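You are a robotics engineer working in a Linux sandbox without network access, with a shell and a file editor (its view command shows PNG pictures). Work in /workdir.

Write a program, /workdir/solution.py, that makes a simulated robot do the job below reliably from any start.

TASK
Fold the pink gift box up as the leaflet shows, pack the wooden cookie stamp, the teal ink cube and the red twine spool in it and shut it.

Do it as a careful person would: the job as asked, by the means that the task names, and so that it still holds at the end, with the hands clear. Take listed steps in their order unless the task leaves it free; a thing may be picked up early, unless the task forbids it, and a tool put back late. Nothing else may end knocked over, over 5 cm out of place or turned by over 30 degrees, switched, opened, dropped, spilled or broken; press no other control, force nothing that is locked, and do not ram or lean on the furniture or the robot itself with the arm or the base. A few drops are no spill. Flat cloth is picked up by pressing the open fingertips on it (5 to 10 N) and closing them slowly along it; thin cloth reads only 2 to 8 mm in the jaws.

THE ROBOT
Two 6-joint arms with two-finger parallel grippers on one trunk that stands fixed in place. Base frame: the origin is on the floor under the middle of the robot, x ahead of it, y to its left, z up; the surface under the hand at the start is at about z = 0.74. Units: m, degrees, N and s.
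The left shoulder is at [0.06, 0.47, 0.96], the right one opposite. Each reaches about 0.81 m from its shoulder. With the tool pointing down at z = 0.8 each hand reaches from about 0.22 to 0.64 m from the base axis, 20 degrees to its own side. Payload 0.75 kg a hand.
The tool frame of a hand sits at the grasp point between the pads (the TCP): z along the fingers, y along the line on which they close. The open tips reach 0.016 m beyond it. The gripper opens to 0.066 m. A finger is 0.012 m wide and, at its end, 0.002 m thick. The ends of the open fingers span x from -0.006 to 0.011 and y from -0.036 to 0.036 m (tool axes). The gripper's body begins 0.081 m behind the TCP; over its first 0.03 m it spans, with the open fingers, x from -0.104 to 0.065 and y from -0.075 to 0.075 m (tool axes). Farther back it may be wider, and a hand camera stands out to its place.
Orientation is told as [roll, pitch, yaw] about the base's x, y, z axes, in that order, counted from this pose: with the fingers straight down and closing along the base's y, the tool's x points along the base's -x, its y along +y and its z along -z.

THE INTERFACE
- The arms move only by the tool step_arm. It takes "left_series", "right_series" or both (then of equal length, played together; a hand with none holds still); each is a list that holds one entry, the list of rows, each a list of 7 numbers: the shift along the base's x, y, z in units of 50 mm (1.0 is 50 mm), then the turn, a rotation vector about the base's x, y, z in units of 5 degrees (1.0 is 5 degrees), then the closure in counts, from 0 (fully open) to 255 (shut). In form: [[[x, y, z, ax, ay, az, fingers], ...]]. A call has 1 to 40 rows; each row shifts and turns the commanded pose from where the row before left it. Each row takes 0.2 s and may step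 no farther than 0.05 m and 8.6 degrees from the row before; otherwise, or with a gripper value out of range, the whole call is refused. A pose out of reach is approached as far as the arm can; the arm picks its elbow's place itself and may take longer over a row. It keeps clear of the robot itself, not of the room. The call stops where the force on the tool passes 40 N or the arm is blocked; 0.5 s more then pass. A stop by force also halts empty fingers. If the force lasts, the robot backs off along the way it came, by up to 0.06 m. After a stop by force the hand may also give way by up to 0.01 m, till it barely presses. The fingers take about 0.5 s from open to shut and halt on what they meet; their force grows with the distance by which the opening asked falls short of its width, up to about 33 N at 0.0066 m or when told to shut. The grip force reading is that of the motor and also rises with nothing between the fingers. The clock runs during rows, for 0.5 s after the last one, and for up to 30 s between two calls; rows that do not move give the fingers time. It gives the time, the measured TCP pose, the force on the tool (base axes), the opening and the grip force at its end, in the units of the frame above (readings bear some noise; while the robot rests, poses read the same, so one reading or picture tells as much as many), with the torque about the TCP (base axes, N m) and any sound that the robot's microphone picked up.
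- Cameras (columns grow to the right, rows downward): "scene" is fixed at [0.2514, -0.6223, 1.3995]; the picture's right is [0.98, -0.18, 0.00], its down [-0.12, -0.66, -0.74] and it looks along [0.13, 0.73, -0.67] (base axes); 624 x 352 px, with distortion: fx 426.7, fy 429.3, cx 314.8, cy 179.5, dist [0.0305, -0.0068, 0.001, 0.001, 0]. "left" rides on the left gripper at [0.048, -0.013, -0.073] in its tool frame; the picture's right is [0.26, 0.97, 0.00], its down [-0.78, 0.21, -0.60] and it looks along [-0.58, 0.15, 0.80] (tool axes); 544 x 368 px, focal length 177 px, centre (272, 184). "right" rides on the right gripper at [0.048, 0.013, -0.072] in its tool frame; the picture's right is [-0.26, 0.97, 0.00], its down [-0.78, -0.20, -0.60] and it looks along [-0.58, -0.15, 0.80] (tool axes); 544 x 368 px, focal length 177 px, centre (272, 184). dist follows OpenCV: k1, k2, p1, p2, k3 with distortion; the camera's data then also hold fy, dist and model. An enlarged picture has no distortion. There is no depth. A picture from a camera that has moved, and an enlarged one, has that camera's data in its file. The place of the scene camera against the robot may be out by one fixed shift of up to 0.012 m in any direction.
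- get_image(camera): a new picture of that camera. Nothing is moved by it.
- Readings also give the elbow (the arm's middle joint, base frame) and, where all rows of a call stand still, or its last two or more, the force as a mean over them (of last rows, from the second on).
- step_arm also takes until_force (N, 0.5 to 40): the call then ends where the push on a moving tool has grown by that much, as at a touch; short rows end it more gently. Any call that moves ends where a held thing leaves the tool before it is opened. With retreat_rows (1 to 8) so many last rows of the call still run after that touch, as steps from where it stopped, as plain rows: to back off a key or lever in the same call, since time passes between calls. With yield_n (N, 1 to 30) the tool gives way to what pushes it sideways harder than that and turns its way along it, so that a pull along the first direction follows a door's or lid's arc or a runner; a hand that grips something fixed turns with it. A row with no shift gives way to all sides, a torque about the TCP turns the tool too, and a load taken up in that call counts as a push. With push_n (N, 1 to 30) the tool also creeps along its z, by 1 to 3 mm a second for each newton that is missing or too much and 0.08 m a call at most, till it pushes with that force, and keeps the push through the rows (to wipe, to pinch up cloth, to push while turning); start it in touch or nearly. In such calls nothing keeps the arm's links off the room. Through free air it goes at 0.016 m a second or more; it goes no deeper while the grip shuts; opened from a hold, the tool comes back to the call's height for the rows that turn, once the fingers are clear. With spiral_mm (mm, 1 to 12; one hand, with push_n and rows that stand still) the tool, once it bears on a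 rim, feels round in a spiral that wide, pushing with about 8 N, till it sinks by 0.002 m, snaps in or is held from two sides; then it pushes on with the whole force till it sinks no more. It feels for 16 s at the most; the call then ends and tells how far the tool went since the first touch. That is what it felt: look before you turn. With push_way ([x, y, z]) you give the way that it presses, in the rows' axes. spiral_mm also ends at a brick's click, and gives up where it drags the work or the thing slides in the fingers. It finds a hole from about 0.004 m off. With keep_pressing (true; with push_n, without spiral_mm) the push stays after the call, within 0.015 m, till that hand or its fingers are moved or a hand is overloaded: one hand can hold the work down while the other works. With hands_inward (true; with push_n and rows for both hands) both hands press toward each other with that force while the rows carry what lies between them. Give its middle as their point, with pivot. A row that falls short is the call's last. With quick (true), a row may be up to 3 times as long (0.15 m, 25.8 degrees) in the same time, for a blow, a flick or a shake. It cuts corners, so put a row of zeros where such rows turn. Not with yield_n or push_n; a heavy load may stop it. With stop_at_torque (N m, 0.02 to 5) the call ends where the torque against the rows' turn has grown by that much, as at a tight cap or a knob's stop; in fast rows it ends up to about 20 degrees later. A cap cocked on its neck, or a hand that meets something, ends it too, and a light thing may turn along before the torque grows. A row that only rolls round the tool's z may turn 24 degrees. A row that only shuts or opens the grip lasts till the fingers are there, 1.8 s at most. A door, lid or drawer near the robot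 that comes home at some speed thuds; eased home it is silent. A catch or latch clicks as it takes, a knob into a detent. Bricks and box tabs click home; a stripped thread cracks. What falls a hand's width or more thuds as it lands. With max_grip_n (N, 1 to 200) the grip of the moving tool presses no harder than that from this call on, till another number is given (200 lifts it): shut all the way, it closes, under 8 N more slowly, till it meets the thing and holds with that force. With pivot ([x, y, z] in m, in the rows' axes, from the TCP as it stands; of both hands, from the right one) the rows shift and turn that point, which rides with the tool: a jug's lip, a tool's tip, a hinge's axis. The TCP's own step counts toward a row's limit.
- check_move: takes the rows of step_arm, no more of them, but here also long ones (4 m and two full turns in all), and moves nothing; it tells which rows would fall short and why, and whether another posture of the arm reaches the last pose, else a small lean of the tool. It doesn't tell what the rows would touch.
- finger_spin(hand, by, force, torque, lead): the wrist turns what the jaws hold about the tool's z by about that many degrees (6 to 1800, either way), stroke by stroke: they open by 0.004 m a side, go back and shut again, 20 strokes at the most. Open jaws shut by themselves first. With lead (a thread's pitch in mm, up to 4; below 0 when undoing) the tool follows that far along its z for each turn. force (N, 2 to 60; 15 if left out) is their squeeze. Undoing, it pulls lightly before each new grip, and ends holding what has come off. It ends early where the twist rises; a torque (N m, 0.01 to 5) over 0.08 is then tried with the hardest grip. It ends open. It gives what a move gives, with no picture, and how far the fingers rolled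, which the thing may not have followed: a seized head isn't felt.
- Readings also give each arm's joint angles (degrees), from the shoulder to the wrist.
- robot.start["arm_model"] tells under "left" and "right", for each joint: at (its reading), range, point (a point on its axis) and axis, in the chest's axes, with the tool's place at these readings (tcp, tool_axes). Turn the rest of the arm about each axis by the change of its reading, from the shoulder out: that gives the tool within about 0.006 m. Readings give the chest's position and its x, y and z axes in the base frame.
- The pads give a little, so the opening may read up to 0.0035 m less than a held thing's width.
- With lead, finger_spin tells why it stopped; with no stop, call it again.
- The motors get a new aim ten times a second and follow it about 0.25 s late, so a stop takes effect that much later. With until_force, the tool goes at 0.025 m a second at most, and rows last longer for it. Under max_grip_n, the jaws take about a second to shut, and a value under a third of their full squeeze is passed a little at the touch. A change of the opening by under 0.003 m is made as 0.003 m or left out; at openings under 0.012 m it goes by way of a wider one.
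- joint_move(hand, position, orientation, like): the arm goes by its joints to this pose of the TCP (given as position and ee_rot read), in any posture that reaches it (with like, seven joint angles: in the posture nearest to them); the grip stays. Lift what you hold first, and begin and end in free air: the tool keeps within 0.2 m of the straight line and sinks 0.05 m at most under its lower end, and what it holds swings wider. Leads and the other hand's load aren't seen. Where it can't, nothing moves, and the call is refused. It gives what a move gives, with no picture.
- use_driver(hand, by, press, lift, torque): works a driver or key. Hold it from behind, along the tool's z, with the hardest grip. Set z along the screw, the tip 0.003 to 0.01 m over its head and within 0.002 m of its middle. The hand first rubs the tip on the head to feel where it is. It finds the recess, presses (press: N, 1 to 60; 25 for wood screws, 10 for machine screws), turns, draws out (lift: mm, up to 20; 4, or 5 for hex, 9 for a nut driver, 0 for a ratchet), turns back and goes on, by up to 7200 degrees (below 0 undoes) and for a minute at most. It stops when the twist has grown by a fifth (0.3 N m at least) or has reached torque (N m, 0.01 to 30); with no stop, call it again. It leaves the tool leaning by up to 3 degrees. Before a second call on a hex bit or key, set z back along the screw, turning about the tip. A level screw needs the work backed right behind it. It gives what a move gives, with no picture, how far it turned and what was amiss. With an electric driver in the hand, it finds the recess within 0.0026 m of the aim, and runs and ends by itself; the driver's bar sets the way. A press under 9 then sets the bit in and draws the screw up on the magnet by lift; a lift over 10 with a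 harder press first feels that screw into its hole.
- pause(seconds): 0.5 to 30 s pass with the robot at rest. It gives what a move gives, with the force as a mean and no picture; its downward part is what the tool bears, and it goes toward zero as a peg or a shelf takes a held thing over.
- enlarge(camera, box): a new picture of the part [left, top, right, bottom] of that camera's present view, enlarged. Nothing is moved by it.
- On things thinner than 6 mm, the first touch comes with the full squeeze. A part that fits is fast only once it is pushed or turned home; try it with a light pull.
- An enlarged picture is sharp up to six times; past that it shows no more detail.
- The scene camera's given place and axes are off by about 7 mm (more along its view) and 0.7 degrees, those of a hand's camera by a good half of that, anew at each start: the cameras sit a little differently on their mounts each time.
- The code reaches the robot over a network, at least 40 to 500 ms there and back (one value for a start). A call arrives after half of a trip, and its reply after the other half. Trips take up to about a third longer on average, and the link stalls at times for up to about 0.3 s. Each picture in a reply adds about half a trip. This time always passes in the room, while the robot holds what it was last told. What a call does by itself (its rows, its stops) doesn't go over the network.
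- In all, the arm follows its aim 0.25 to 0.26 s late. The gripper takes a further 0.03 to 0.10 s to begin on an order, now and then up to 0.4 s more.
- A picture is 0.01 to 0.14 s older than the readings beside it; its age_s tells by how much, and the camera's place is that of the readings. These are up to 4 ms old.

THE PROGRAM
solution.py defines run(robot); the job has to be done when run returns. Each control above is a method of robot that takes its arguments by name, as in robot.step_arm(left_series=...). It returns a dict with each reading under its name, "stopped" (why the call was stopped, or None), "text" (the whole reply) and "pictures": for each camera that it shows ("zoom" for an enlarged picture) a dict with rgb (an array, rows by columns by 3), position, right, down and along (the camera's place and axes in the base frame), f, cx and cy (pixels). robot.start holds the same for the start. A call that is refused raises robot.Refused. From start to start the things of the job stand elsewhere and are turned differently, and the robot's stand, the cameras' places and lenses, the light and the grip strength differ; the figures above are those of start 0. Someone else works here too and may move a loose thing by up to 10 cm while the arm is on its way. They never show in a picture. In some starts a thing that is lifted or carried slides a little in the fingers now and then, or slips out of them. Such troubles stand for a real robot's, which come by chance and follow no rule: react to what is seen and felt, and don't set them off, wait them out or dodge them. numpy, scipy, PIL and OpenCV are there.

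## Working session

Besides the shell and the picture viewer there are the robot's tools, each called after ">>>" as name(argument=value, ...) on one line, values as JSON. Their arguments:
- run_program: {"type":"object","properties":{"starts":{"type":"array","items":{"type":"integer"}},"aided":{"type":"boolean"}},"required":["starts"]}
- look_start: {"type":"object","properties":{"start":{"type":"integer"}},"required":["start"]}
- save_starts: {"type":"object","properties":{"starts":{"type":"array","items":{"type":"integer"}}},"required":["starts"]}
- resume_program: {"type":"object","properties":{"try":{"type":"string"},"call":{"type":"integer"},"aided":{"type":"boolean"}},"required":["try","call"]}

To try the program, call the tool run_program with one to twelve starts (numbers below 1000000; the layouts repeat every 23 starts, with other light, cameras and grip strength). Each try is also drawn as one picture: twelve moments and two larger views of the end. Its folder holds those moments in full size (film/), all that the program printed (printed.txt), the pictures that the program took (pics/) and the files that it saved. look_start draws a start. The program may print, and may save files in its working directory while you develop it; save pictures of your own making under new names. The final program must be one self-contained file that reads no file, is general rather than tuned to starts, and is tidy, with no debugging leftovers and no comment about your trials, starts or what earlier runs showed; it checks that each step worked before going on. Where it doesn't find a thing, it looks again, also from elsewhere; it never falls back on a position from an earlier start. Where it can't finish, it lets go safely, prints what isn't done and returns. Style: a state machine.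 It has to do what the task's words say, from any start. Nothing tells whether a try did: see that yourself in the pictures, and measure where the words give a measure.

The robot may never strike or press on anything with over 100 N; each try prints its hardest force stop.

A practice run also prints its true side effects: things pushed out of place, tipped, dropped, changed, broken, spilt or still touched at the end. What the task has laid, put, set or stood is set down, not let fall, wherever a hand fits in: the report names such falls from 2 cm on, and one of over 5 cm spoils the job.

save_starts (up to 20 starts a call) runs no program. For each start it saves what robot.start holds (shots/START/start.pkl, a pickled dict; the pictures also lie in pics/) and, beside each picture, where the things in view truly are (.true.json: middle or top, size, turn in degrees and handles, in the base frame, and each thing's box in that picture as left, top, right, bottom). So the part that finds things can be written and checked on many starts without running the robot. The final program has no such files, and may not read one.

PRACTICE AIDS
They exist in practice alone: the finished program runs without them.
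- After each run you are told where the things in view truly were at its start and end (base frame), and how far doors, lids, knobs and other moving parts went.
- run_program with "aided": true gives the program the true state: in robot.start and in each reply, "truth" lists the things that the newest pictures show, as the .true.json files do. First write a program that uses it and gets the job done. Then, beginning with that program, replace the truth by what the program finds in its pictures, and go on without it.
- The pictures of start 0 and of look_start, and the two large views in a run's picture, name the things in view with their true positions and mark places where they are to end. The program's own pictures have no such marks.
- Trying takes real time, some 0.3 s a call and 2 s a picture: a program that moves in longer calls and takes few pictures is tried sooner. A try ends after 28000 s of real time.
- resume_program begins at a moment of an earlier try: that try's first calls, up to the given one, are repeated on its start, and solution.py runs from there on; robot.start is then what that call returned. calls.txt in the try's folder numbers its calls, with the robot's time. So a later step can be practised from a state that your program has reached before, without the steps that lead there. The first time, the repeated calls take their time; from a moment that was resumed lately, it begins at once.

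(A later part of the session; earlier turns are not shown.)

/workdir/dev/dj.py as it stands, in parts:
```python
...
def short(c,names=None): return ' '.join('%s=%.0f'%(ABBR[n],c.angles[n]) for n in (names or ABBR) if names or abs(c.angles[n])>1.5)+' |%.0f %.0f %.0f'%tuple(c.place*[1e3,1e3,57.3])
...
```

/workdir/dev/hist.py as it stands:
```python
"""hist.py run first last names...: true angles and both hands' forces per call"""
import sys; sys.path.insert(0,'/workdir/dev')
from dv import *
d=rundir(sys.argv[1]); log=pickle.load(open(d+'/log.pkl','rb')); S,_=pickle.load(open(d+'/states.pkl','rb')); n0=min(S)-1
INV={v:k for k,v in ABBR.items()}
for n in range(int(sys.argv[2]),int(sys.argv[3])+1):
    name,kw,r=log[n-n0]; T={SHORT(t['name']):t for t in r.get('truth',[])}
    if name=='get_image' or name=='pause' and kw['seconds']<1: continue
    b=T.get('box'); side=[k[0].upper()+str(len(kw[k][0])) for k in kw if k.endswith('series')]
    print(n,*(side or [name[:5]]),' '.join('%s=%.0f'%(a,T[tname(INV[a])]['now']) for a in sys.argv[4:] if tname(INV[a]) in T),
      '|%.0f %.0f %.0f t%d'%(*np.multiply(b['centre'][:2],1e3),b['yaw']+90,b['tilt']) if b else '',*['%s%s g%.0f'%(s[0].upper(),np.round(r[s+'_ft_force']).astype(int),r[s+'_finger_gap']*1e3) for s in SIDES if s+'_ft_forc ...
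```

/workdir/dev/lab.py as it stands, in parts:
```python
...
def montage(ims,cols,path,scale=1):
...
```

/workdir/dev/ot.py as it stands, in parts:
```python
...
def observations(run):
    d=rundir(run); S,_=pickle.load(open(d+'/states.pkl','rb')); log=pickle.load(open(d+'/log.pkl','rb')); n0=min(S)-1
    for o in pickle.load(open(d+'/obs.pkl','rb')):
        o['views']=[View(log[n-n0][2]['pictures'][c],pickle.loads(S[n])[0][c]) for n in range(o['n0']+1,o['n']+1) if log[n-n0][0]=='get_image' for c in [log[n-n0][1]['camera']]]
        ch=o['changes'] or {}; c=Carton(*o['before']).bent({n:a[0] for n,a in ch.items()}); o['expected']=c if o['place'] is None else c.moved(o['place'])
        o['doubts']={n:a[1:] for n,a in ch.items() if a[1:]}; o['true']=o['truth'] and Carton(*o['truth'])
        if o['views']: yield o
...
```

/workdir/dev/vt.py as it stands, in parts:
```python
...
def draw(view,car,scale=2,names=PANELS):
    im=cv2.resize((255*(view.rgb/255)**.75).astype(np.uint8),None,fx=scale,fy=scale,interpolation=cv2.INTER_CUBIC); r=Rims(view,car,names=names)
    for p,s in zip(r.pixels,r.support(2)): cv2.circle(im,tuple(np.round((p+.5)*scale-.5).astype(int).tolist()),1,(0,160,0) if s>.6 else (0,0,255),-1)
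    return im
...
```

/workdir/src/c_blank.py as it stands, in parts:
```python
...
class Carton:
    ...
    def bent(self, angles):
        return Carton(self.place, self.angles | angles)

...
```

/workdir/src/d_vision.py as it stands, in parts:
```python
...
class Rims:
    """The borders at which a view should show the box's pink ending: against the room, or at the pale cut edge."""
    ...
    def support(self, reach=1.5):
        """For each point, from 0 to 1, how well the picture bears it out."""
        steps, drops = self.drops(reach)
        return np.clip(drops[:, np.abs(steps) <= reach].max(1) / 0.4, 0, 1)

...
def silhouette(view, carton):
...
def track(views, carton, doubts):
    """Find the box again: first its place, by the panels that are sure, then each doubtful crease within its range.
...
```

```bash
cd /workdir
cp -r src keep/src_075; python3 dev/hist.py 75.5 289 312 Lo Lt Li F B Lfe Lbe; echo; python3 dev/hist.py 75.18 286 300 Lo Lt Li F B Lfe Lbe
```

```text
289 L2 Lo=48 Lt=22 Li=1 B=92 Lfe=86 Lbe=89 |354 247 -62 t1 L[5 0 2] g66 R[ 1 -2 12] g2
290 L32 Lo=88 Lt=69 Li=81 F=89 B=91 Lfe=89 Lbe=89 |351 248 -62 t1 L[ 1 -1  0] g36 R[ 2 -2 13] g2
291 L5 Lo=90 Lt=67 Li=113 F=89 B=91 Lfe=90 Lbe=90 |353 247 -63 t0 L[ 2 -1  3] g12 R[-2  1  1] g2
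292 R2 Lo=90 Lt=67 Li=113 F=89 B=91 Lfe=90 Lbe=90 |353 247 -63 t1 L[ 2 -1  3] g11 R[ 2  4 14] g2
293 L1 Lo=90 Lt=67 Li=113 F=89 B=91 Lfe=90 Lbe=90 |353 247 -63 t1 L[ 1 -2  8] g11 R[ 2  4 14] g2
294 L1 Lo=90 Lt=63 Li=112 F=89 B=91 Lfe=90 Lbe=90 |353 247 -63 t1 L[-8  1  2] g14 R[ 1  4 14] g2
295 L5 Lo=90 Lt=64 Li=116 F=89 B=91 Lfe=90 Lbe=90 |353 247 -63 t1 L[-4  1  2] g10 R[ 1  4 14] g2
296 L3 Lo=90 Lt=64 Li=115 F=89 B=91 Lfe=90 Lbe=90 |353 247 -63 t0 L[ 5 -4 10] g10 R[ 2  5 16] g2
297 L3 Lo=90 Lt=65 Li=115 F=89 B=91 Lfe=90 Lbe=90 |352 248 -62 t0 L[ 6 -4  4] g17 R[ 2  5 15] g2
298 pause Lo=90 Lt=65 Li=115 F=89 B=91 Lfe=90 Lbe=90 |352 248 -62 t0 L[ 5 -3  5] g17 R[ 2  3 14] g2
299 L3 Lo=90 Lt=64 Li=115 F=89 B=91 Lfe=90 Lbe=90 |353 248 -63 t1 L[-2  0  0] g17 R[ 1  3 14] g2
300 L3 Lo=90 Lt=63 Li=112 F=89 B=91 Lfe=90 Lbe=90 |353 248 -63 t1 L[ 0  1 -2] g30 R[ 2  2 14] g2
301 L3 Lo=90 Lt=62 Li=112 F=89 B=91 Lfe=90 Lbe=90 |352 248 -63 t1 L[-7  2  1] g16 R[ 1  2 15] g2
302 L5 Lo=90 Lt=63 Li=117 F=89 B=91 Lfe=90 Lbe=90 |352 248 -63 t1 L[-4  1  1] g10 R[ 1  2 13] g2
303 L3 Lo=90 Lt=63 Li=116 F=89 B=91 Lfe=90 Lbe=90 |351 248 -63 t0 L[ 6 -6 12] g10 R[ 2  3 15] g2
304 L3 Lo=90 Lt=64 Li=116 F=89 B=91 Lfe=90 Lbe=90 |351 249 -62 t0 L[ 5 -4  7] g17 R[ 1  2 14] g2
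305 pause Lo=90 Lt=64 Li=115 F=89 B=91 Lfe=90 Lbe=90 |350 249 -62 t0 L[ 4 -4  7] g17 R[ 2  1 15] g2
306 L3 Lo=90 Lt=63 Li=117 F=89 B=91 Lfe=90 Lbe=90 |351 248 -63 t1 L[-3  0 -2] g17 R[ 0  1 13] g2
307 L3 Lo=90 Lt=62 Li=113 F=89 B=91 Lfe=90 Lbe=90 |351 248 -63 t1 L[-4  2 -2] g30 R[ 2  1 14] g2
308 L3 Lo=90 Lt=61 Li=113 F=89 B=91 Lfe=90 Lbe=90 |351 248 -63 t1 L[-8  1  2] g16 R[ 2  1 14] g2
309 L5 Lo=90 Lt=63 Li=117 F=89 B=91 Lfe=90 Lbe=90 |351 248 -63 t1 L[-4 -1  1] g10 R[ 1  1 14] g2
310 L3 Lo=90 Lt=63 Li=117 F=89 B=91 Lfe=90 Lbe=90 |350 249 -63 t0 L[ 7 -5 12] g10 R[ 2  2 16] g2
311 L3 Lo=90 Lt=63 Li=116 F=89 B=91 Lfe=90 Lbe=90 |349 249 -62 t0 L[ 5 -4 10] g17 R[ 2  1 16] g2
312 pause Lo=90 Lt=64 Li=116 F=89 B=91 Lfe=90 Lbe=90 |349 249 -62 t0 L[ 5 -4  8] g17 R[ 1  1 14] g2

286 L2 Lo=48 Lt=26 Li=1 B=92 Lfe=85 Lbe=90 |355 248 -62 t1 L[ 9 -1 -3] g66 R[ 1 -3 13] g2
287 L31 Lo=90 Lt=72 Li=78 F=88 B=91 Lfe=90 Lbe=90 |354 249 -62 t1 L[ 6 -2  1] g36 R[ 1 -2 13] g2
288 L5 Lo=90 Lt=68 Li=112 F=88 B=91 Lfe=90 Lbe=90 |355 249 -62 t0 L[ 0 -1  4] g12 R[0 0 1] g2
289 R2 Lo=90 Lt=67 Li=113 F=88 B=91 Lfe=90 Lbe=90 |355 249 -62 t1 L[-1  0  5] g11 R[ 2  7 16] g2
290 L1 Lo=90 Lt=68 Li=112 F=88 B=91 Lfe=90 Lbe=90 |355 249 -62 t1 L[ 4 -6  9] g12 R[ 2  6 16] g2
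291 L1 Lo=90 Lt=64 Li=110 F=88 B=91 Lfe=90 Lbe=90 |355 249 -62 t1 L[-8  0  2] g17 R[ 2  4 16] g2
292 L5 Lo=90 Lt=65 Li=115 F=88 B=91 Lfe=90 Lbe=90 |355 249 -62 t1 L[-5  1  2] g10 R[ 2  3 16] g2
293 L3 Lo=90 Lt=65 Li=115 F=88 B=91 Lfe=90 Lbe=90 |355 249 -62 t1 L[ 3 -1 11] g10 R[ 2  4 17] g2
294 L3 Lo=90 Lt=66 Li=114 F=88 B=91 Lfe=90 Lbe=90 |354 250 -62 t1 L[ 6 -4  6] g18 R[ 2  3 16] g2
295 pause Lo=90 Lt=66 Li=114 F=88 B=91 Lfe=90 Lbe=90 |354 250 -62 t1 L[ 6 -3  6] g18 R[ 1  2 17] g2
296 L3 Lo=90 Lt=65 Li=115 F=88 B=91 Lfe=90 Lbe=90 |355 249 -63 t1 L[ 0 -2  0] g18 R[ 1  0 16] g2
297 L3 Lo=90 Lt=63 Li=111 F=88 B=91 Lfe=90 Lbe=90 |355 249 -63 t1 L[-1 -1 -4] g30 R[ 1  1 15] g2
298 L3 Lo=90 Lt=61 Li=114 F=88 B=91 Lfe=90 Lbe=90 |355 249 -63 t1 L[-8  1  1] g16 R[ 2  1 16] g2
299 L5 Lo=90 Lt=62 Li=118 F=88 B=91 Lfe=90 Lbe=90 |355 249 -63 t1 L[-6  1  2] g10 R[ 1  1 16] g2
300 L3 Lo=90 Lt=62 Li=117 F=88 B=91 Lfe=90 Lbe=90 |355 249 -63 t1 L[ 6 -4 11] g10 R[ 3  2 16] g2
```

```bash
cd /workdir; grep -n -A4 -E "roll_side|crease_front|crease_wing" runs/075_start8/printed.txt | cut -c1-110 | grep -v "^--" | head -70; grep -h calib\  runs/075_start*/printed.txt
```

```text
12:[75 145s] crease_wing
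13-     Lw=22 |318 156 15  ~ 0.97 err -0.7 -1.2 0.0  chk 0.88/241
14-[95 184s] raise_back
15-     B=74 Lw=-3 |294 242 -3  ~ 0.98 err -1.2 -1.1 0.1  chk 0.90/220
16:[122 247s] crease_front
17-     B=75 |355 244 -62  ~ 0.99 err -1.4 -1.7 -0.2  chk 0.93/116
18-     F=10 B=73 |357 242 -62  ~ 0.95 err -2.1 0.3 0.1 B73:-3 lid1:+3 chk 0.99/67
19:[158 313s] crease_front
20-     F=24 B=73 |358 241 -62  ~ 0.95 err -2.0 0.0 0.2 B73:-4 lid1:+5 chk 1.00/71
21-[176 346s] erect_front
22-     B=74 |360 239 -63  ~ 0.99 err -0.7 -0.2 -0.1 B74:-3 lid1:+4 chk 0.99/286
23-     F=62 B=68 lid=5 |355 244 -63  ~ 0.98 err 0.1 0.2 0.2 
38:[285 571s] roll_side
39-     Lo=52 Lt=60 Li=45 |353 251 -63  ~ 0.95 err 0.3 1.0 0.1 
40-[324 649s] square_walls
41-     B=92 Lbe=89 |354 255 -63  ~ 0.89 err -6.6 1.2 0.2 Lbe89:+3
42-     F=92 Lbe=92 |355 255 -64  ~ 0.88 err -1.6 -0.9 0.1 
43:[340 685s] roll_side
44-  [346] row 5 (left hand): the held thing left the tool
45-     B=89 Lo=52 Lt=60 Li=45 |351 262 -63 tilt1 ~ 0.89 err 1.3 1.1 -0.1 lid0:+4
46-[382 765s] square_walls
47-     B=92 Lbe=90 |351 267 -63  ~ 0.83 err -7.5 4.1 -1.3 F91:+6 lid-1:+5
49:[398 800s] roll_side
50-  [404] row 5 (left hand): the held thing left the tool
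51-     B=89 Lo=90 Lt=71 Li=45 |351 272 -64  ~ 0.98 err -0.5 0.3 0.0 Lt71:-27
52-[440 878s] square_walls
53-     B=84 lid=5 |349 252 -62  ~ 0.95 err -2.7 0.3 0.2 Lt71:-26
57:[462 922s] roll_side
58-     B=88 Lo=90 Lt=76 Li=40 |348 262 -63  ~ 0.97 err -0.2 0.3 0.1 Lt76:-31
59-[501 994s] square_walls
60-     B=91 |349 268 -63  ~ 0.93 err -3.1 -1.6 -0.3 Lt75:-30 Rw4:-4
61-  cost 1.6 left ['front'] post 0.00 (d0.31 pitch33 slack45) left inner/fing10@10:-3
63:[516 1028s] roll_side
64-  [525] SOUND heard click, click
65-     Lfe=90 Lt=78 Li=95 |350 270 -64  ~ 0.98 err -1.6 0.8 0.1 Lt78:+7
66-     Li=101 |351 270 -64  ~ 0.96 err -0.7 0.4 0.2 Lt78:+7 Li101:-6
67-[541 1080s] fold_back_ear
77:[603 1210s] roll_side
78-  [607] row 33 (left hand): the held thing left the tool
79-  [622] SOUND heard click, click
80-     Rfe=90 Ro=88 Rt=80 Ri=95 |369 219 -190  ~ 0.99 err 0.0 -1.6 0.2 Lt78:+7 Li101:-6 Rt80:+5
81-[636 1269s] fetch_item
  calib 14 misfit 0.22 [[-0.5, -0.3, 0.3, 1.4, 1.5, -0.4], [-0.3, -0.3, 0.3, 1.2, 1.2, 2.0]]
  calib 12 misfit 0.25 [[0.3, -0.0, 0.0, -0.8, -1.0, 0.9], [-1.5, -0.8, 0.6, 2.8, 0.6, -0.4]]
  calib 12 misfit 0.24 [[0.8, -0.0, -0.2, 0.6, -4.6, 0.7], [-1.0, -0.3, 0.4, -0.1, -0.5, -0.9]]
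  calib 14 misfit 0.25 [[-0.7, -0.2, 0.6, -1.4, 2.2, 2.4], [0.8, -0.0, -0.6, 1.6, -1.7, -3.3]]
  calib 14 misfit 0.25 [[0.1, 0.2, -0.2, -0.1, -1.6, 3.9], [0.0, -0.1, -0.2, -0.3, -2.0, -0.7]]
  calib 14 misfit 0.24 [[-1.0, -0.4, 0.1, 2.3, -1.6, -2.2], [0.4, -0.2, -0.1, -0.5, -2.3, 1.8]]
```

```bash
cd /workdir; python3 dev/hist.py 75.4 141 150 F B; echo; python3 dev/hist.py 75.4 162 170 F B;echo; python3 dev/hist.py 75.4 221 229 F B; echo; python3 dev/hist.py 75.5 139 147 F B; echo;python3 dev/hist.py 75.8 145 153 F B; for s in 1 2 18; do grep -A2 -E "crease_front|crease_wing" runs/075_start$s/printed.txt | grep -oE " (F|Lw)=-?[0-9]+" | tr '\n' ' '; echo; done;  for s in 0 2 4 8 17 18; do grep -A2 -E "crease_front" runs/069_start$s/printed.txt | grep -oE " F=-?[0-9]+" | tr '\n' ' '; echo; done
```

```text
141 L2 F=0 B=76 |361 233 -63 t0 L[-3  3  2] g66 R[1 2 0] g66
142 L2 F=0 B=76 |361 233 -63 t0 L[-3  0  2] g66 R[1 2 0] g66
143 L2 F=0 B=76 |361 233 -63 t0 L[0 1 3] g66 R[2 1 0] g66
144 L3 F=0 B=76 |361 233 -63 t0 L[ 4 -4 11] g66 R[ 1  1 -1] g66
145 L6 F=0 B=76 |361 233 -63 t0 L[ 5 -2 13] g64 R[0 1 0] g66
146 L3 F=1 B=76 |361 233 -63 t0 L[-3  3 16] g64 R[0 1 0] g66
147 L8 F=0 B=75 |359 236 -63 t0 L[ 2 -1  5] g42 R[ 1  1 -1] g66
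148 pause F=0 B=74 |357 239 -63 t0 L[ 2 -1  2] g0 R[1 1 0] g66
149 L2 F=0 B=74 |357 239 -63 t0 L[0 0 2] g2 R[1 1 0] g66
150 L2 F=0 B=74 |357 239 -63 t0 L[ 0  1 -4] g2 R[ 1  0 -1] g66

162 L2 F=0 B=74 |357 239 -63 t0 L[-4  2  3] g66 R[0 1 1] g66
163 L2 F=0 B=74 |357 239 -63 t0 L[-3  2  3] g66 R[ 0  1 -1] g66
164 L3 F=0 B=74 |357 239 -63 t0 L[ 3 -3 18] g66 R[ 0  1 -1] g66
165 L6 F=0 B=74 |357 240 -63 t0 L[ 0 -1 17] g62 R[ 0  1 -1] g66
166 L3 F=1 B=74 |357 240 -63 t0 L[-4  3 17] g62 R[0 0 0] g66
167 L8 F=0 B=74 |357 240 -63 t0 L[-2  2 11] g50 R[0 0 0] g66
168 pause F=-0 B=74 |354 243 -62 t0 L[-2  2  2] g0 R[0 0 0] g66
169 L2 F=-0 B=74 |354 243 -62 t0 L[-2  2  2] g2 R[0 0 0] g66
170 L2 F=-0 B=74 |354 243 -62 t0 L[ 0  0 -5] g2 R[ 0  0 -1] g66

221 L2 F=0 B=73 |350 251 -62 t0 L[-4  1  3] g66 R[0 0 0] g66
222 L3 F=0 B=73 |350 251 -62 t0 L[ 4 -2 14] g66 R[-1  0  0] g66
223 L6 F=0 B=72 |349 253 -62 t0 L[ 1 -1 10] g62 R[0 0 0] g66
224 L3 F=1 B=72 |349 253 -62 t0 L[-5  1 17] g61 R[0 0 0] g66
225 L8 F=26 B=72 |349 253 -62 t0 L[-9  5 21] g61 R[0 0 0] g66
226 pause F=26 B=72 |349 253 -62 t0 L[-6  6 20] g61 R[0 0 1] g66
227 L2 F=9 B=69 |350 252 -62 t0 L[-5  5 17] g64 R[-1  0  0] g66
228 L2 F=8 B=66 |350 253 -62 t0 L[ 0  1 -5] g63 R[-1  0  1] g66
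229 L4 F=8 B=66 |350 253 -62 t0 L[ 4 -4 -4] g66 R[0 0 0] g66

139 L2 F=0 B=76 |345 238 -61 t0 L[-4  2  2] g66 R[1 1 0] g66
140 L2 F=0 B=76 |345 238 -61 t0 L[-4  0  3] g66 R[1 0 0] g66
141 L3 F=0 B=76 |345 238 -61 t0 L[ 4 -4 14] g66 R[ 1  1 -1] g66
142 L6 F=0 B=76 |345 239 -61 t0 L[ 2 -2 14] g63 R[1 2 0] g66
143 L3 F=1 B=76 |345 239 -61 t0 L[-2  2 14] g63 R[1 1 0] g66
144 L8 F=5 B=75 |345 240 -61 t0 L[-2  2  9] g47 R[1 1 0] g66
145 pause F=5 B=74 |343 243 -61 t0 L[ 2 -1  1] g0 R[0 1 0] g66
146 L2 F=5 B=74 |343 243 -61 t0 L[-4  3  3] g2 R[ 0  1 -1] g66
147 L2 F=5 B=74 |343 243 -61 t0 L[ 0 -1 -4] g2 R[1 0 0] g66

145 L2 F=0 B=75 |347 244 -62 t0 L[ 4 -3 -4] g66 R[1 1 0] g66
146 L2 F=0 B=75 |347 244 -62 t0 L[-5  2  3] g66 R[2 2 0] g66
147 L2 F=0 B=75 |347 243 -62 t0 L[-5  3 10] g66 R[ 1  1 -1] g66
148 L3 F=0 B=74 |348 243 -62 t0 L[ 4 -1 20] g66 R[1 1 0] g66
149 L6 F=0 B=74 |348 243 -62 t0 L[ 2  0 20] g66 R[ 0  0 -1] g66
150 L3 F=2 B=74 |348 243 -62 t0 L[-7  6 24] g66 R[ 1  1 -1] g66
151 L8 F=27 B=74 |348 243 -62 t0 L[-7  7 23] g64 R[0 1 0] g66
152 pause F=27 B=74 |348 243 -62 t0 L[-7  6 23] g64 R[1 0 1] g66
153 L2 F=28 B=74 |348 243 -62 t0 L[-7  6 23] g64 R[ 1  1 -1] g66
 Lw=21  F=7  F=17 
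 Lw=22  F=10  F=23 
 Lw=23  F=10  F=21 
 F=11  F=25 
 F=8  F=22 
 F=9  F=22 
 F=12  F=26 
 F=7  F=22 
 F=12  F=25 
```

```bash
cd /workdir; python3 dev/hist.py 75.2 616 642 lid tuck B F Lw Rw; echo;  python3 dev/hist.py 75.8 839 863 lid tuck B F Lw Rw
```

```text
617 L30 lid=0 tuck=60 B=90 F=90 Lw=172 Rw=104 |358 228 172 t1 L[-1 -1  4] g53 R[-1 -2  8] g7
618 L4 lid=0 tuck=60 B=90 F=90 Lw=172 Rw=104 |358 228 172 t1 L[-1  0  2] g53 R[ 0 -3  9] g7
619 L2 lid=0 tuck=60 B=90 F=90 Lw=172 Rw=104 |358 228 172 t1 L[ 3 -6  0] g53 R[ 0 -2  9] g7
620 L2 lid=0 tuck=60 B=90 F=90 Lw=172 Rw=104 |358 228 172 t1 L[0 0 2] g53 R[ 0 -1  9] g7
621 L2 lid=0 tuck=60 B=90 F=90 Lw=172 Rw=104 |358 228 172 t1 L[ 2  0 -4] g53 R[ 0 -2  9] g7
622 L4 lid=0 tuck=73 B=90 Lw=172 Rw=104 |358 228 172 t1 L[ 0 -2  4] g66 R[-1 -2  8] g7
623 L2 lid=1 tuck=84 B=90 Lw=172 Rw=104 |357 228 172 t1 L[-1 -1  6] g66 R[ 0 -1  8] g7
624 L2 lid=1 tuck=96 B=90 Lw=172 Rw=104 |357 228 172 t1 L[-1 -1  5] g66 R[ 1 -1  8] g7
625 L1 lid=1 tuck=108 B=90 Lw=172 Rw=104 |357 228 172 t1 L[ 0 -1  7] g54 R[1 0 8] g7
626 L6 lid=0 tuck=115 B=90 Lw=172 Rw=104 |357 228 172 t0 L[-1  2  5] g49 R[0 0 7] g7
627 R3 lid=0 tuck=115 B=90 Lw=172 Rw=104 |358 228 172 t0 L[0 2 7] g49 R[-1 -7 -3] g7
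628 R12 lid=-0 tuck=115 B=90 Lw=108 Rw=104 |358 228 172 t0 L[0 1 6] g49 R[ 3  6 -6] g59
629 L1 lid=-0 tuck=115 B=90 Lw=108 Rw=104 |358 228 172 t0 L[ 3 -2 10] g49 R[ 3  8 -5] g59
630 L4 lid=18 tuck=115 B=91 F=90 Lw=108 Rw=104 |358 228 172 t0 L[-2  5  7] g48 R[ 2  7 -5] g59
631 L4 lid=39 tuck=115 B=91 F=90 Lw=108 Rw=104 |355 227 172 t0 L[-3  3  5] g47 R[ 4  7 -5] g59
632 L4 lid=61 tuck=115 B=91 F=90 Lw=107 Rw=104 |351 228 171 t0 L[-6  3  4] g46 R[ 3  6 -5] g59
633 L3 lid=60 tuck=92 B=91 F=90 Lw=103 Rw=103 |351 227 172 t0 L[ 7 -5  0] g61 R[ 3  5 -5] g59
634 L3 lid=64 tuck=68 B=91 F=90 Lw=103 Rw=103 |352 227 172 t0 L[ 7 -4  0] g65 R[ 3  4 -4] g59
635 L1 lid=71 tuck=68 B=91 F=90 Lw=103 Rw=103 |352 227 172 t0 L[ 6 -3  0] g65 R[ 3  5 -4] g59
636 L2 lid=82 tuck=68 B=91 F=90 Lw=103 Rw=103 |352 227 172 t0 L[-7  4  3] g65 R[ 2  4 -4] g59
637 L3 lid=85 tuck=62 B=91 F=90 Lw=103 Rw=103 |350 228 172 t0 L[ 2 -2  7] g65 R[ 2  5 -4] g59
638 pause lid=85 tuck=59 B=91 F=90 Lw=103 Rw=103 |350 228 172 t0 L[ 1 -3  7] g65 R[ 1  4 -3] g59
639 L6 lid=52 tuck=59 F=90 Lw=103 Rw=103 |352 229 172 t0 L[ 0 -1 -4] g65 R[ 2  2 -4] g59
640 R3 lid=52 tuck=59 B=91 F=90 Lw=103 Rw=103 |352 229 172 t0 L[-1  0 -4] g65 R[ 4  7 -5] g66
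641 joint lid=52 tuck=59 B=91 F=90 Lw=103 Rw=103 |352 229 172 t0 L[ 1 -1 -4] g65 R[ 5  7 -3] g66
642 R10 lid=52 tuck=59 B=91 F=90 Lw=103 Rw=103 |352 229 172 t0 L[ 1 -1 -3] g65 R[5 5 2] g66

840 L28 lid=0 tuck=56 B=90 F=90 Lw=172 Rw=104 |372 216 170 t0 L[ 4 -4  3] g35 R[ 0 -1  9] g8
841 L4 lid=0 tuck=56 B=90 F=90 Lw=172 Rw=104 |372 216 170 t0 L[-4  3 -2] g35 R[ 0 -1  8] g8
842 L4 lid=1 tuck=71 B=90 F=90 Lw=172 Rw=104 |372 216 170 t0 L[-1 -2  6] g58 R[2 1 8] g8
843 L2 lid=1 tuck=86 B=90 Lw=172 Rw=104 |372 216 170 t0 L[-1  0  4] g64 R[1 1 8] g8
844 L2 lid=2 tuck=97 B=90 Lw=172 Rw=104 |372 216 170 t0 L[ 0 -2  6] g64 R[1 1 7] g8
845 L1 lid=3 tuck=109 B=91 Lw=172 Rw=104 |375 213 168 t0 L[-1  2  0] g50 R[1 2 1] g8
846 R2 lid=3 tuck=109 B=91 Lw=172 Rw=104 |375 213 168 t0 L[-1  2  1] g50 R[3 4 7] g8
847 L6 lid=3 tuck=115 B=91 Lw=172 Rw=103 |376 211 167 t0 L[-1 -3 -2] g43 R[3 3 8] g8
848 R3 lid=2 tuck=115 B=91 Lw=172 Rw=103 |378 211 167 t0 L[-1  2 -2] g42 R[ 2  0 -2] g8
849 R12 lid=2 tuck=115 B=91 Lw=107 Rw=103 |381 211 167 t0 L[-1  0 -2] g40 R[ 2  7 -4] g59
850 L2 lid=1 tuck=115 B=90 Lw=107 Rw=103 |381 212 167 t1 L[ 2 -2  3] g38 R[ 3  7 -5] g59
851 L4 lid=20 tuck=115 B=91 F=90 Lw=107 Rw=103 |381 212 167 t0 L[-3  0  7] g37 R[ 3  6 -6] g59
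852 L4 lid=44 tuck=115 B=91 F=90 Lw=107 Rw=103 |372 217 169 t0 L[-3  1  5] g36 R[ 3  6 -5] g59
853 L4 lid=66 tuck=115 B=91 F=90 Lw=107 Rw=103 |364 219 169 t0 L[-7  3  4] g34 R[ 2  5 -4] g59
854 L3 lid=63 tuck=105 F=90 Lw=103 Rw=103 |365 219 169 t0 L[ 7 -4 -1] g57 R[ 2  4 -4] g59
855 L3 lid=66 tuck=104 F=89 Lw=103 Rw=103 |369 218 169 t0 L[ 7 -4  0] g66 R[ 2  6 -4] g59
856 L2 lid=73 tuck=102 F=89 Lw=103 Rw=103 |370 218 169 t0 L[ 5 -3  1] g66 R[ 3  4 -4] g59
857 L3 lid=84 tuck=95 F=89 Lw=103 Rw=103 |370 217 169 t0 L[-7  4  3] g66 R[ 2  4 -4] g59
858 L3 lid=89 tuck=90 F=89 Lw=103 Rw=103 |366 220 169 t0 L[ 2 -1  4] g66 R[ 2  4 -4] g59
859 pause lid=91 tuck=89 F=89 Lw=103 Rw=103 |366 221 169 t0 L[ 1 -1  4] g66 R[ 2  3 -4] g59
860 L7 lid=91 tuck=89 F=89 Lw=103 Rw=103 |365 221 169 t0 L[-1 -1 -4] g66 R[ 1  3 -3] g59
861 R3 lid=91 tuck=89 F=89 Lw=103 Rw=103 |365 221 169 t0 L[ 0  0 -5] g66 R[ 4  7 -4] g66
862 joint lid=91 tuck=89 F=89 Lw=103 Rw=103 |365 221 169 t0 L[ 0  0 -5] g66 R[ 6  5 -2] g66
863 R11 lid=91 tuck=89 F=89 Lw=103 Rw=103 |365 221 169 t0 L[ 1 -1 -4] g66 R[4 4 3] g66
```

```bash
cd /workdir; cat src/d_vision.py | sed -n 1,235p; cat dev/ot.py
```

```text
class View:
    """A picture with its camera; a hand's view keeps the arm's reading for later correction."""

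    def __init__(self, picture, arm=None):
        self.rgb = picture["rgb"].astype(np.float32)
        self.focal = np.array([picture["f"], picture.get("fy", picture["f"])])
        self.centre = np.array([picture["cx"], picture["cy"]]) - 0.5
        self.dist = picture.get("dist", np.zeros(5))
        axes = np.column_stack([picture["right"], picture["down"], picture["along"]])
        self.pose = frame(picture["position"], Rotation.from_matrix(axes).as_matrix())
        self.arm = arm
        if arm:
            self.q = arm.q.copy()
            self.seat = inverse(arm.chain.forward(self.q)) @ self.pose
            self.pose = self.corrected(arm.offset, arm.mount)
        self.white = self.table_colour()
        self.colour = cv2.GaussianBlur(self.rgb, (0, 0), 0.6) / self.white
        red, green, blue = self.colour.transpose(2, 0, 1)
        self.pink = np.clip((red + 0.8 * blue - 1.8 * green) / (red + green + blue + 0.1) / 0.115, -0.15, 1)
        dark = cv2.morphologyEx((self.colour.max(-1) < 0.36).astype(np.uint8), cv2.MORPH_OPEN, np.ones((5, 5)))
        self.blind = cv2.dilate(cv2.morphologyEx(dark, cv2.MORPH_CLOSE, np.ones((11, 11))), np.ones((7, 7)))
        self.evidence = np.where(self.blind, 0, self.pink - 0.45)

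    def table_colour(self):
        pixels = self.rgb[::4, ::4].reshape(-1, 3) + 1
        red, green, blue = pixels.T
        pale = (green > 90) & (red < 1.18 * green) & (red > 0.95 * green) & (blue > 0.76 * green) & (red < 252)
        return np.median(pixels[pale], 0) if pale.sum() > 200 else np.array([195, 184, 166], np.float32)

    def corrected(self, offset, mount):
        seat = frame(self.seat[:3, 3] + mount[:3], rotation(mount[3:]) @ self.seat[:3, :3])
        return self.arm.chain.forward(self.q + offset) @ seat

    def riding(self, tip):
        """The camera's frame when its hand's fingertips are elsewhere."""
        return tip @ inverse(self.arm.chain.forward(self.q + self.arm.offset)) @ self.pose

    def project(self, points, pose=None):
        """Pixels of points in the base frame."""
        pose = self.pose if pose is None else pose
        local = (points - pose[:3, 3]) @ pose[:3, :3]
        flat = local[..., :2] / np.maximum(local[..., 2:], 1e-3)
        r2 = np.minimum((flat ** 2).sum(-1, keepdims=True), 2.0)
        return self.centre + self.focal * flat * (1 + self.dist[0] * r2 + self.dist[1] * r2 ** 2)

    def sample(self, image, pixels, outside=0.0):
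        return map_coordinates(image, [pixels[..., 1], pixels[..., 0]], np.float32, order=1, cval=outside)

    def shows(self, pixels):
        return self.sample(self.blind, pixels, 1) < 0.5


def units(vectors):
    return vectors / (np.linalg.norm(vectors, axis=-1, keepdims=True) + 1e-12)


def dots(a, b):
    return (a * b).sum(-1)


def first_hits(carton, eye, points):
    """How far beyond each point the line of sight through it first meets the box."""
    shares = np.full(len(points), np.inf)
    for name, (normals, distances) in BORDERS.items():
        back = inverse(carton.panel(name))
        start, way = apply(back, eye), (points - eye) @ back[:3, :3].T
        share = -start[2] / (way[:, 2] + 1e-12)
        inside = ((start[:2] + share[:, None] * way[:, :2]) @ normals.T - distances).max(1) < 0
        shares = np.where(inside & (share > 0), np.minimum(share, shares), shares)
    return (shares - 1) * np.linalg.norm(points - eye, axis=1)


class Rims:
    """The borders at which a view should show the box's pink ending: against the room, or at the pale cut edge."""

    def __init__(self, view, carton, pose=None, names=PANELS, anywhere=False):
        self.view, pose = view, view.pose if pose is None else pose
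        eye, chosen = pose[:3, 3], np.isin(RIM_PANELS, [list(PANELS).index(name) for name in names])
        self.panels, self.local, cut = RIM_PANELS[chosen], RIM_POINTS[chosen], RIM_CUT[chosen]
        axes = np.array([carton.panel(name)[:3, :3] for name in PANELS])[self.panels]
        points, normals, faces = self.points(carton), dots(axes, RIM_NORMALS[chosen, None]), axes[..., 2]
        sight, tangents = units(eye - points), cross(faces, normals)
        across = units(cross(sight, tangents))
        across *= np.sign(dots(across, normals))[:, None]
        shift = np.where(cut[:, None], np.sign(dots(faces, sight))[:, None] * faces, across) * CARD / 2
        points = points + shift
        depth = (points - eye) @ pose[:3, 2]
        pixel = depth[:, None] / view.focal[0]
        strip = cut * (dots(normals, sight) > 0) * np.abs(dots(faces, across)) * CARD
        rays = np.concatenate([points, points - 2 * pixel * across, points + (2.5 * pixel + strip[:, None]) * across])
        here, inside, outside = first_hits(carton, eye, rays).reshape(3, -1)
        pixels = view.project(points, pose)
        along = view.project(points + 1e-4 * tangents, pose) - pixels
        out = units(along[:, ::-1] * [1, -1])
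        out *= np.sign(dots(view.project(points + 1e-4 * across, pose) - pixels, out))[:, None]
        good = (depth > 0.03) & (here > -0.004) & np.isfinite(inside) & (anywhere | view.shows(pixels))
        good &= np.isinf(outside) | (strip > 1.3 * pixel[:, 0])
        self.local = self.local + dots(axes.transpose(0, 2, 1), shift[:, None])
        self.pixels, self.out, self.across = pixels, out, across
        self.keep(good)

    def keep(self, chosen):
        for name in ("panels", "local", "pixels", "out", "across"):
            setattr(self, name, getattr(self, name)[chosen])

    def points(self, carton):
        frames = np.array([carton.panel(name) for name in PANELS])[self.panels]
        return dots(frames[:, :3, :3], self.local[:, None]) + frames[:, :3, 3]

    def drops(self, reach):
        """Pixel offsets across the borders, and how much the pink falls off at each."""
        steps = np.arange(-reach - 2.5, reach + 2.6, 0.5)
        line = self.pixels[:, None] + self.out[:, None] * steps[:, None]
        pink = self.view.sample(self.view.pink, line)
        return steps[3:-3], (pink[:, :-6] - pink[:, 6:]) * self.view.shows(line[:, 3:-3])

    def support(self, reach=1.5):
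        """For each point, from 0 to 1, how well the picture bears it out."""
        steps, drops = self.drops(reach)
        return np.clip(drops[:, np.abs(steps) <= reach].max(1) / 0.4, 0, 1)

    def snap(self, reach):
        """Move the pixels to the borders that the picture shows nearby, and drop those without one."""
        steps, drops = self.drops(reach)
        rows = np.arange(len(drops))[:, None]
        best = 2 + (np.minimum(drops, 0.6) * np.exp(-(steps / (2 * reach)) ** 2))[:, 2:-2].argmax(1)
        near = np.clip(best[:, None] + np.arange(-4, 5), 0, len(steps) - 1)
        peak = drops[rows, near].max(1)
        weights = np.maximum(drops[rows, near] - 0.4 * peak[:, None], 1e-6)
        self.pixels = self.pixels + self.out * (dots(weights, steps[near]) / weights.sum(1))[:, None]
        self.keep(peak > 0.25)
        return self

    def misses(self, carton, pose):
        return dots(self.view.project(self.points(carton), pose) - self.pixels, self.out)


def robust_fit(residuals, start, spread, scale, rounds=6, prior=None):
    """Gauss-Newton with outlier weights and a prior of the given spread."""
    x = np.array(start, float)
    prior = x.copy() if prior is None else prior
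    for _ in range(rounds):
        miss = residuals(x)
        jac = np.column_stack([(residuals(x + 1e-5 * e) - miss) / 1e-5 for e in np.eye(len(x))])
        weight = 1 / (1 + (miss / scale) ** 2) / scale ** 2
        normal = jac.T @ (jac * weight[:, None]) + np.diag(1 / spread ** 2)
        x -= np.linalg.solve(normal, jac.T @ (weight * miss) + (x - prior) / spread ** 2)
    return x


def drifted(pose, drift):
    return frame(pose[:3, 3] + drift[:3], rotation(drift[3:]) @ pose[:3, :3])


def lock_on(view, carton):
    """The borders of the flat blank in one view, found by letting its camera drift toward them."""
    drift = np.zeros(6)
    carton = sweep([view], sweep([view], carton, PANELS, 0.06, 12, 0.012), PANELS, 0.015, 4.5, 0.005)
    for reach in (14, 7, 3):
        rims = Rims(view, carton, drifted(view.pose, drift)).snap(reach)
        if len(rims.pixels) < 25:
            return None
        drift = robust_fit(lambda x: rims.misses(carton, drifted(view.pose, x)), drift,
                           np.r_[[0.004] * 3, [0.03] * 3], max(0.5, reach / 4), 4, np.zeros(6))
    return rims if np.median(np.abs(rims.misses(carton, drifted(view.pose, drift)))) < 0.5 else None


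def calibrate(arms, found, place):
    """Fit joint offsets, camera mounts and the blank's place to its borders in many views; gives place and misfit."""
    slot = {arm: 3 + 13 * k for k, arm in enumerate(arms)}
    x = np.concatenate([place] + [np.r_[arm.offset, arm.mount, 0] for arm in arms])
    prior = np.r_[place, np.zeros(13 * len(arms))]
    per_arm = np.r_[np.radians([0.5, 0.5, 0.5, 2, 2, 2]), [0.004] * 3, np.radians([0.4] * 3), 0.5]
    spread = np.concatenate([[0.05, 0.05, 0.2]] + [per_arm] * len(arms))

    def misses(x):
        blank, own = Carton(x[:3]), {arm: x[first:] for arm, first in slot.items()}
        return np.concatenate([rims.misses(blank, rims.view.corrected(*own[rims.view.arm][:12].reshape(2, 6)))
                               + own[rims.view.arm][12] for rims in found])

    for scale in (8, 2, 0.8):
        x = robust_fit(misses, x, spread, scale, 3, prior)
    for arm, first in slot.items():
        offset, arm.mount = x[first:first + 12].reshape(2, 6)
        arm.aim, arm.offset = arm.aim + offset - arm.offset, offset
    return x[:3], np.median(np.abs(misses(x)))


def sweep(views, carton, names, span, spin, step):
    """The place, within a span (m) and a spin (degrees), at which the pink in some views suits the box best."""
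    shifts, yaws = np.arange(-span, span + 1e-6, step), np.arange(-spin, spin + 1e-6, 300 * step)
    grid = np.array(list(product(shifts, shifts, [0])))
    scores = np.zeros((len(yaws), len(grid)))
    for view in views:
        rims = Rims(view, carton, names=names, anywhere=True)
        rims.keep(slice(None, None, 3))
        points = rims.points(carton) - carton.base[:3, 3]
        for k, yaw in enumerate(yaws):
            for s in (1, -1):
                probes = (points - s * 0.7 * step * rims.across) @ turn(Z, yaw).T + carton.base[:3, 3]
                scores[k] += s * view.sample(view.evidence, view.project(probes + grid[:, None])).sum(1)
    k, best = np.unravel_index(scores.argmax(), scores.shape)
    return Carton(carton.place + [*grid[best, :2], np.radians(yaws[k])], carton.angles)


def silhouette(view, carton):
    mask = np.zeros(view.pink.shape, np.uint8)
    for name, panel in PANELS.items():
        corners = apply(carton.panel(name), np.c_[panel[3], np.zeros(len(panel[3]))] * MM)
        if ((corners - view.pose[:3, 3]) @ view.pose[:3, 2]).min() > 0.01:
            cv2.fillConvexPoly(mask, np.round(view.project(corners) * 4).astype(np.int32), 1, shift=2)
    return mask


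def scan(views, carton, name, angles):
    """The box with one crease at that of some angles which the views bear out best, by its borders and its area."""
    def score(angle):
        bent = carton.bent({name: angle})
        return sum((Rims(view, bent, names=carton.shown).support(2) - 0.45).sum()
                   + (silhouette(view, bent) * view.evidence).sum() / 40 for view in views)

    expected = carton.angles[name]
    return carton.bent({name: max(angles, key=lambda angle: score(angle) - abs(angle - expected) / 30)})


def refine(views, carton, names, reaches):
    """Fit the place and the angles of the named panels to their borders; each camera may be a little off."""
    free = [name for name in names if name != "base"]
    prior = np.r_[carton.place, [carton.angles[name] for name in free], np.zeros(3 * len(views))]
    spread = np.r_[0.004, 0.004, 0.03, [PLAY.get(name.split()[-1], 1.5) for name in free], [0.0002] * 3 * len(views)]

    def state(x):
        poses = [frame(drift) @ view.pose for view, drift in zip(views, x[3 + len(free):].reshape(-1, 3))]
"""Offline replays of the observations of runs."""
import sys; sys.path.insert(0,'/workdir/dev')
from dj import *
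from vt import draw
def observations(run):
    d=rundir(run); S,_=pickle.load(open(d+'/states.pkl','rb')); log=pickle.load(open(d+'/log.pkl','rb')); n0=min(S)-1
    for o in pickle.load(open(d+'/obs.pkl','rb')):
        o['views']=[View(log[n-n0][2]['pictures'][c],pickle.loads(S[n])[0][c]) for n in range(o['n0']+1,o['n']+1) if log[n-n0][0]=='get_image' for c in [log[n-n0][1]['camera']]]
        ch=o['changes'] or {}; c=Carton(*o['before']).bent({n:a[0] for n,a in ch.items()}); o['expected']=c if o['place'] is None else c.moved(o['place'])
        o['doubts']={n:a[1:] for n,a in ch.items() if a[1:]}; o['true']=o['truth'] and Carton(*o['truth'])
        if o['views']: yield o
if __name__=='__main__':
    ims=[]; want=[int(x) for x in sys.argv[2:]]
    for k,o in enumerate(observations(sys.argv[1])):
        if want and k not in want: continue
        sh,c=dv.track(o['views'],o['expected'],o['doubts'])
        print(k,o['n'],len(o['views']),'%.2f'%sh,short(c,list(o['doubts']) or ['back']),'err',o['true'] and diff(c,o['true'],o['seen'],3))
        if want: ims+=[draw(v,c,2,c.shown) for v in o['views'][:1]]
    if want: montage(ims,2,'/workdir/tmp/a.png',.72)
```

```bash
cd /workdir; cat src/d_vision.py | sed -n 235,300p; cat > tmp/e1.py <<'E'
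import sys; sys.path.insert(0,'/workdir/dev')
from ot import *
O=[o for o in observations('75.1') if o['n']==364][0]
v=O['views']; c=O['expected']; print(len(v),short(c))
import dv
_scan=dv.scan
def scan(views,carton,name,angles):
    for a in angles:
        b=carton.bent({name:a}); print('%.0f:%.0f+%.0f'%(a,sum((Rims(w,b,names=carton.shown).support(2)-.45).sum() for w in views),sum((silhouette(w,b)*w.evidence).sum()/40 for w in views)),end=' ')
    print(short(carton)); return _scan(views,carton,name,angles)
dv.scan=scan
sh,r=dv.track(v,c,O['doubts']); print(sh,short(r))
montage([draw(v[0],r,2,r.shown),draw(v[0],O['true'].bent({'right front ear':88}),2,r.shown)],2,'/workdir/tmp/a.png',.72)
E
python3 tmp/e1.py
```

```text
        poses = [frame(drift) @ view.pose for view, drift in zip(views, x[3 + len(free):].reshape(-1, 3))]
        return Carton(x[:3], carton.angles | dict(zip(free, x[3:]))), poses

    def misses(x):
        box, poses = state(x)
        return np.concatenate([rims.misses(box, pose) for rims, pose in zip(found, poses)])

    x = prior
    for reach in reaches:
        box, poses = state(x)
        found = [Rims(view, box, pose, names).snap(reach) for view, pose in zip(views, poses)]
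        x = robust_fit(misses, x, spread, max(0.7, reach / 3), 3, prior)
    return state(x)[0]


PLAY = {"outer": 1.0, "top": 0.3, "inner": 0.3, "lid": 1.5, "back": 3, "front": 2.5, "wing": 4, "tuck": 1.0}


def agreement(views, carton, names, reach=2):
    """The share of the named panels' borders that the views bear out, and how many points they could show."""
    support = np.concatenate([Rims(view, carton, names=names).support(reach) for view in views])
    return support.sum() / max(len(support), 1), len(support)


def unexplained(views, carton):
    """The share of the pink around the box that its silhouette does not cover."""
    inside = outside = 1
    for view in views:
        pink, mask = (view.evidence > 0.15).astype(np.uint8), silhouette(view, carton)
        patches = cv2.connectedComponents(cv2.erode(pink, np.ones((3, 3))))[1]
        joined = np.isin(patches, patches[mask > 0]) & (patches > 0)
        inside, outside = inside + joined.sum(), outside + (joined > cv2.dilate(mask, np.ones((7, 7)))).sum()
    return outside / inside


def track(views, carton, doubts):
    """Find the box again: first its place, by the panels that are sure, then each doubtful crease within its range.
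    Gives how well the views bear it out, and the box."""
    unsure = [kin for name in doubts for kin in family(name)]
    sure, found = [name for name in carton.shown if name not in unsure], []
    for stages in ([], [(0.13, 45, 0.013)]):
        box = carton
        for stage in stages + [(0.016, 6, 0.004)]:
            box = sweep(views, box, sure, *stage)
        box = refine(views, box, sure, (8, 5, 3))
        for name in list(doubts) * min(len(doubts), 2):
            box = scan(views, box, name, np.arange(doubts[name][0], doubts[name][1] + 1, 5))
        box = refine(views, box, box.shown, (5, 3, 2))
        found.append((agreement(views, box, box.shown)[0] - 2 * unexplained(views, box), box))
        if found[-1][0] > 0.7:
            break
    return max(found, key=lambda pair: pair[0])


def vagueness(lens, pose, carton, names):
    """How poorly a camera at this pose would tell the box's place and the angles of the named creases."""
    rims = Rims(lens, carton, pose, carton.shown)
    changes = [carton.moved(carton.place + step) for step in np.diag([MM, MM, 0.008])]
    changes += [carton.bent({name: carton.angles[name] + 2}) for name in names]
    jac = np.column_stack([rims.misses(change, pose) for change in changes])
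    return np.trace(np.linalg.inv(jac.T @ jac + 0.1 * np.eye(len(changes))))
1 F=89 B=90 Lfe=90 Lbe=90 Lo=89 Lt=85 Li=95 Lw=-3 Rfe=85 Rbe=86 |365 219 -188
-45:72+350 -40:72+350 -35:72+350 -30:70+350 -25:71+350 -20:71+350 -15:70+350 -10:69+350 -5:73+351 0:82+351 5:72+351 10:68+351 15:66+351 20:66+351 25:66+351 30:66+351 35:66+351 40:66+351 45:66+351 50:67+351 55:67+351 60:68+351 65:69+351 70:71+351 75:74+351 80:78+351 85:78+351 90:69+351 95:67+351 100:66+351 105:65+351 F=90 B=91 Lfe=90 Lbe=90 Lo=91 Lt=85 Li=95 Lw=-3 Rfe=85 Rbe=86 Rw=-2 |363 220 -189
0.9009839493811911 F=91 B=91 tuck=2 Lfe=90 Lbe=90 Lo=92 Lt=85 Li=95 Lw=-3 Rbe=86 Rw=-2 |363 220 -189
```

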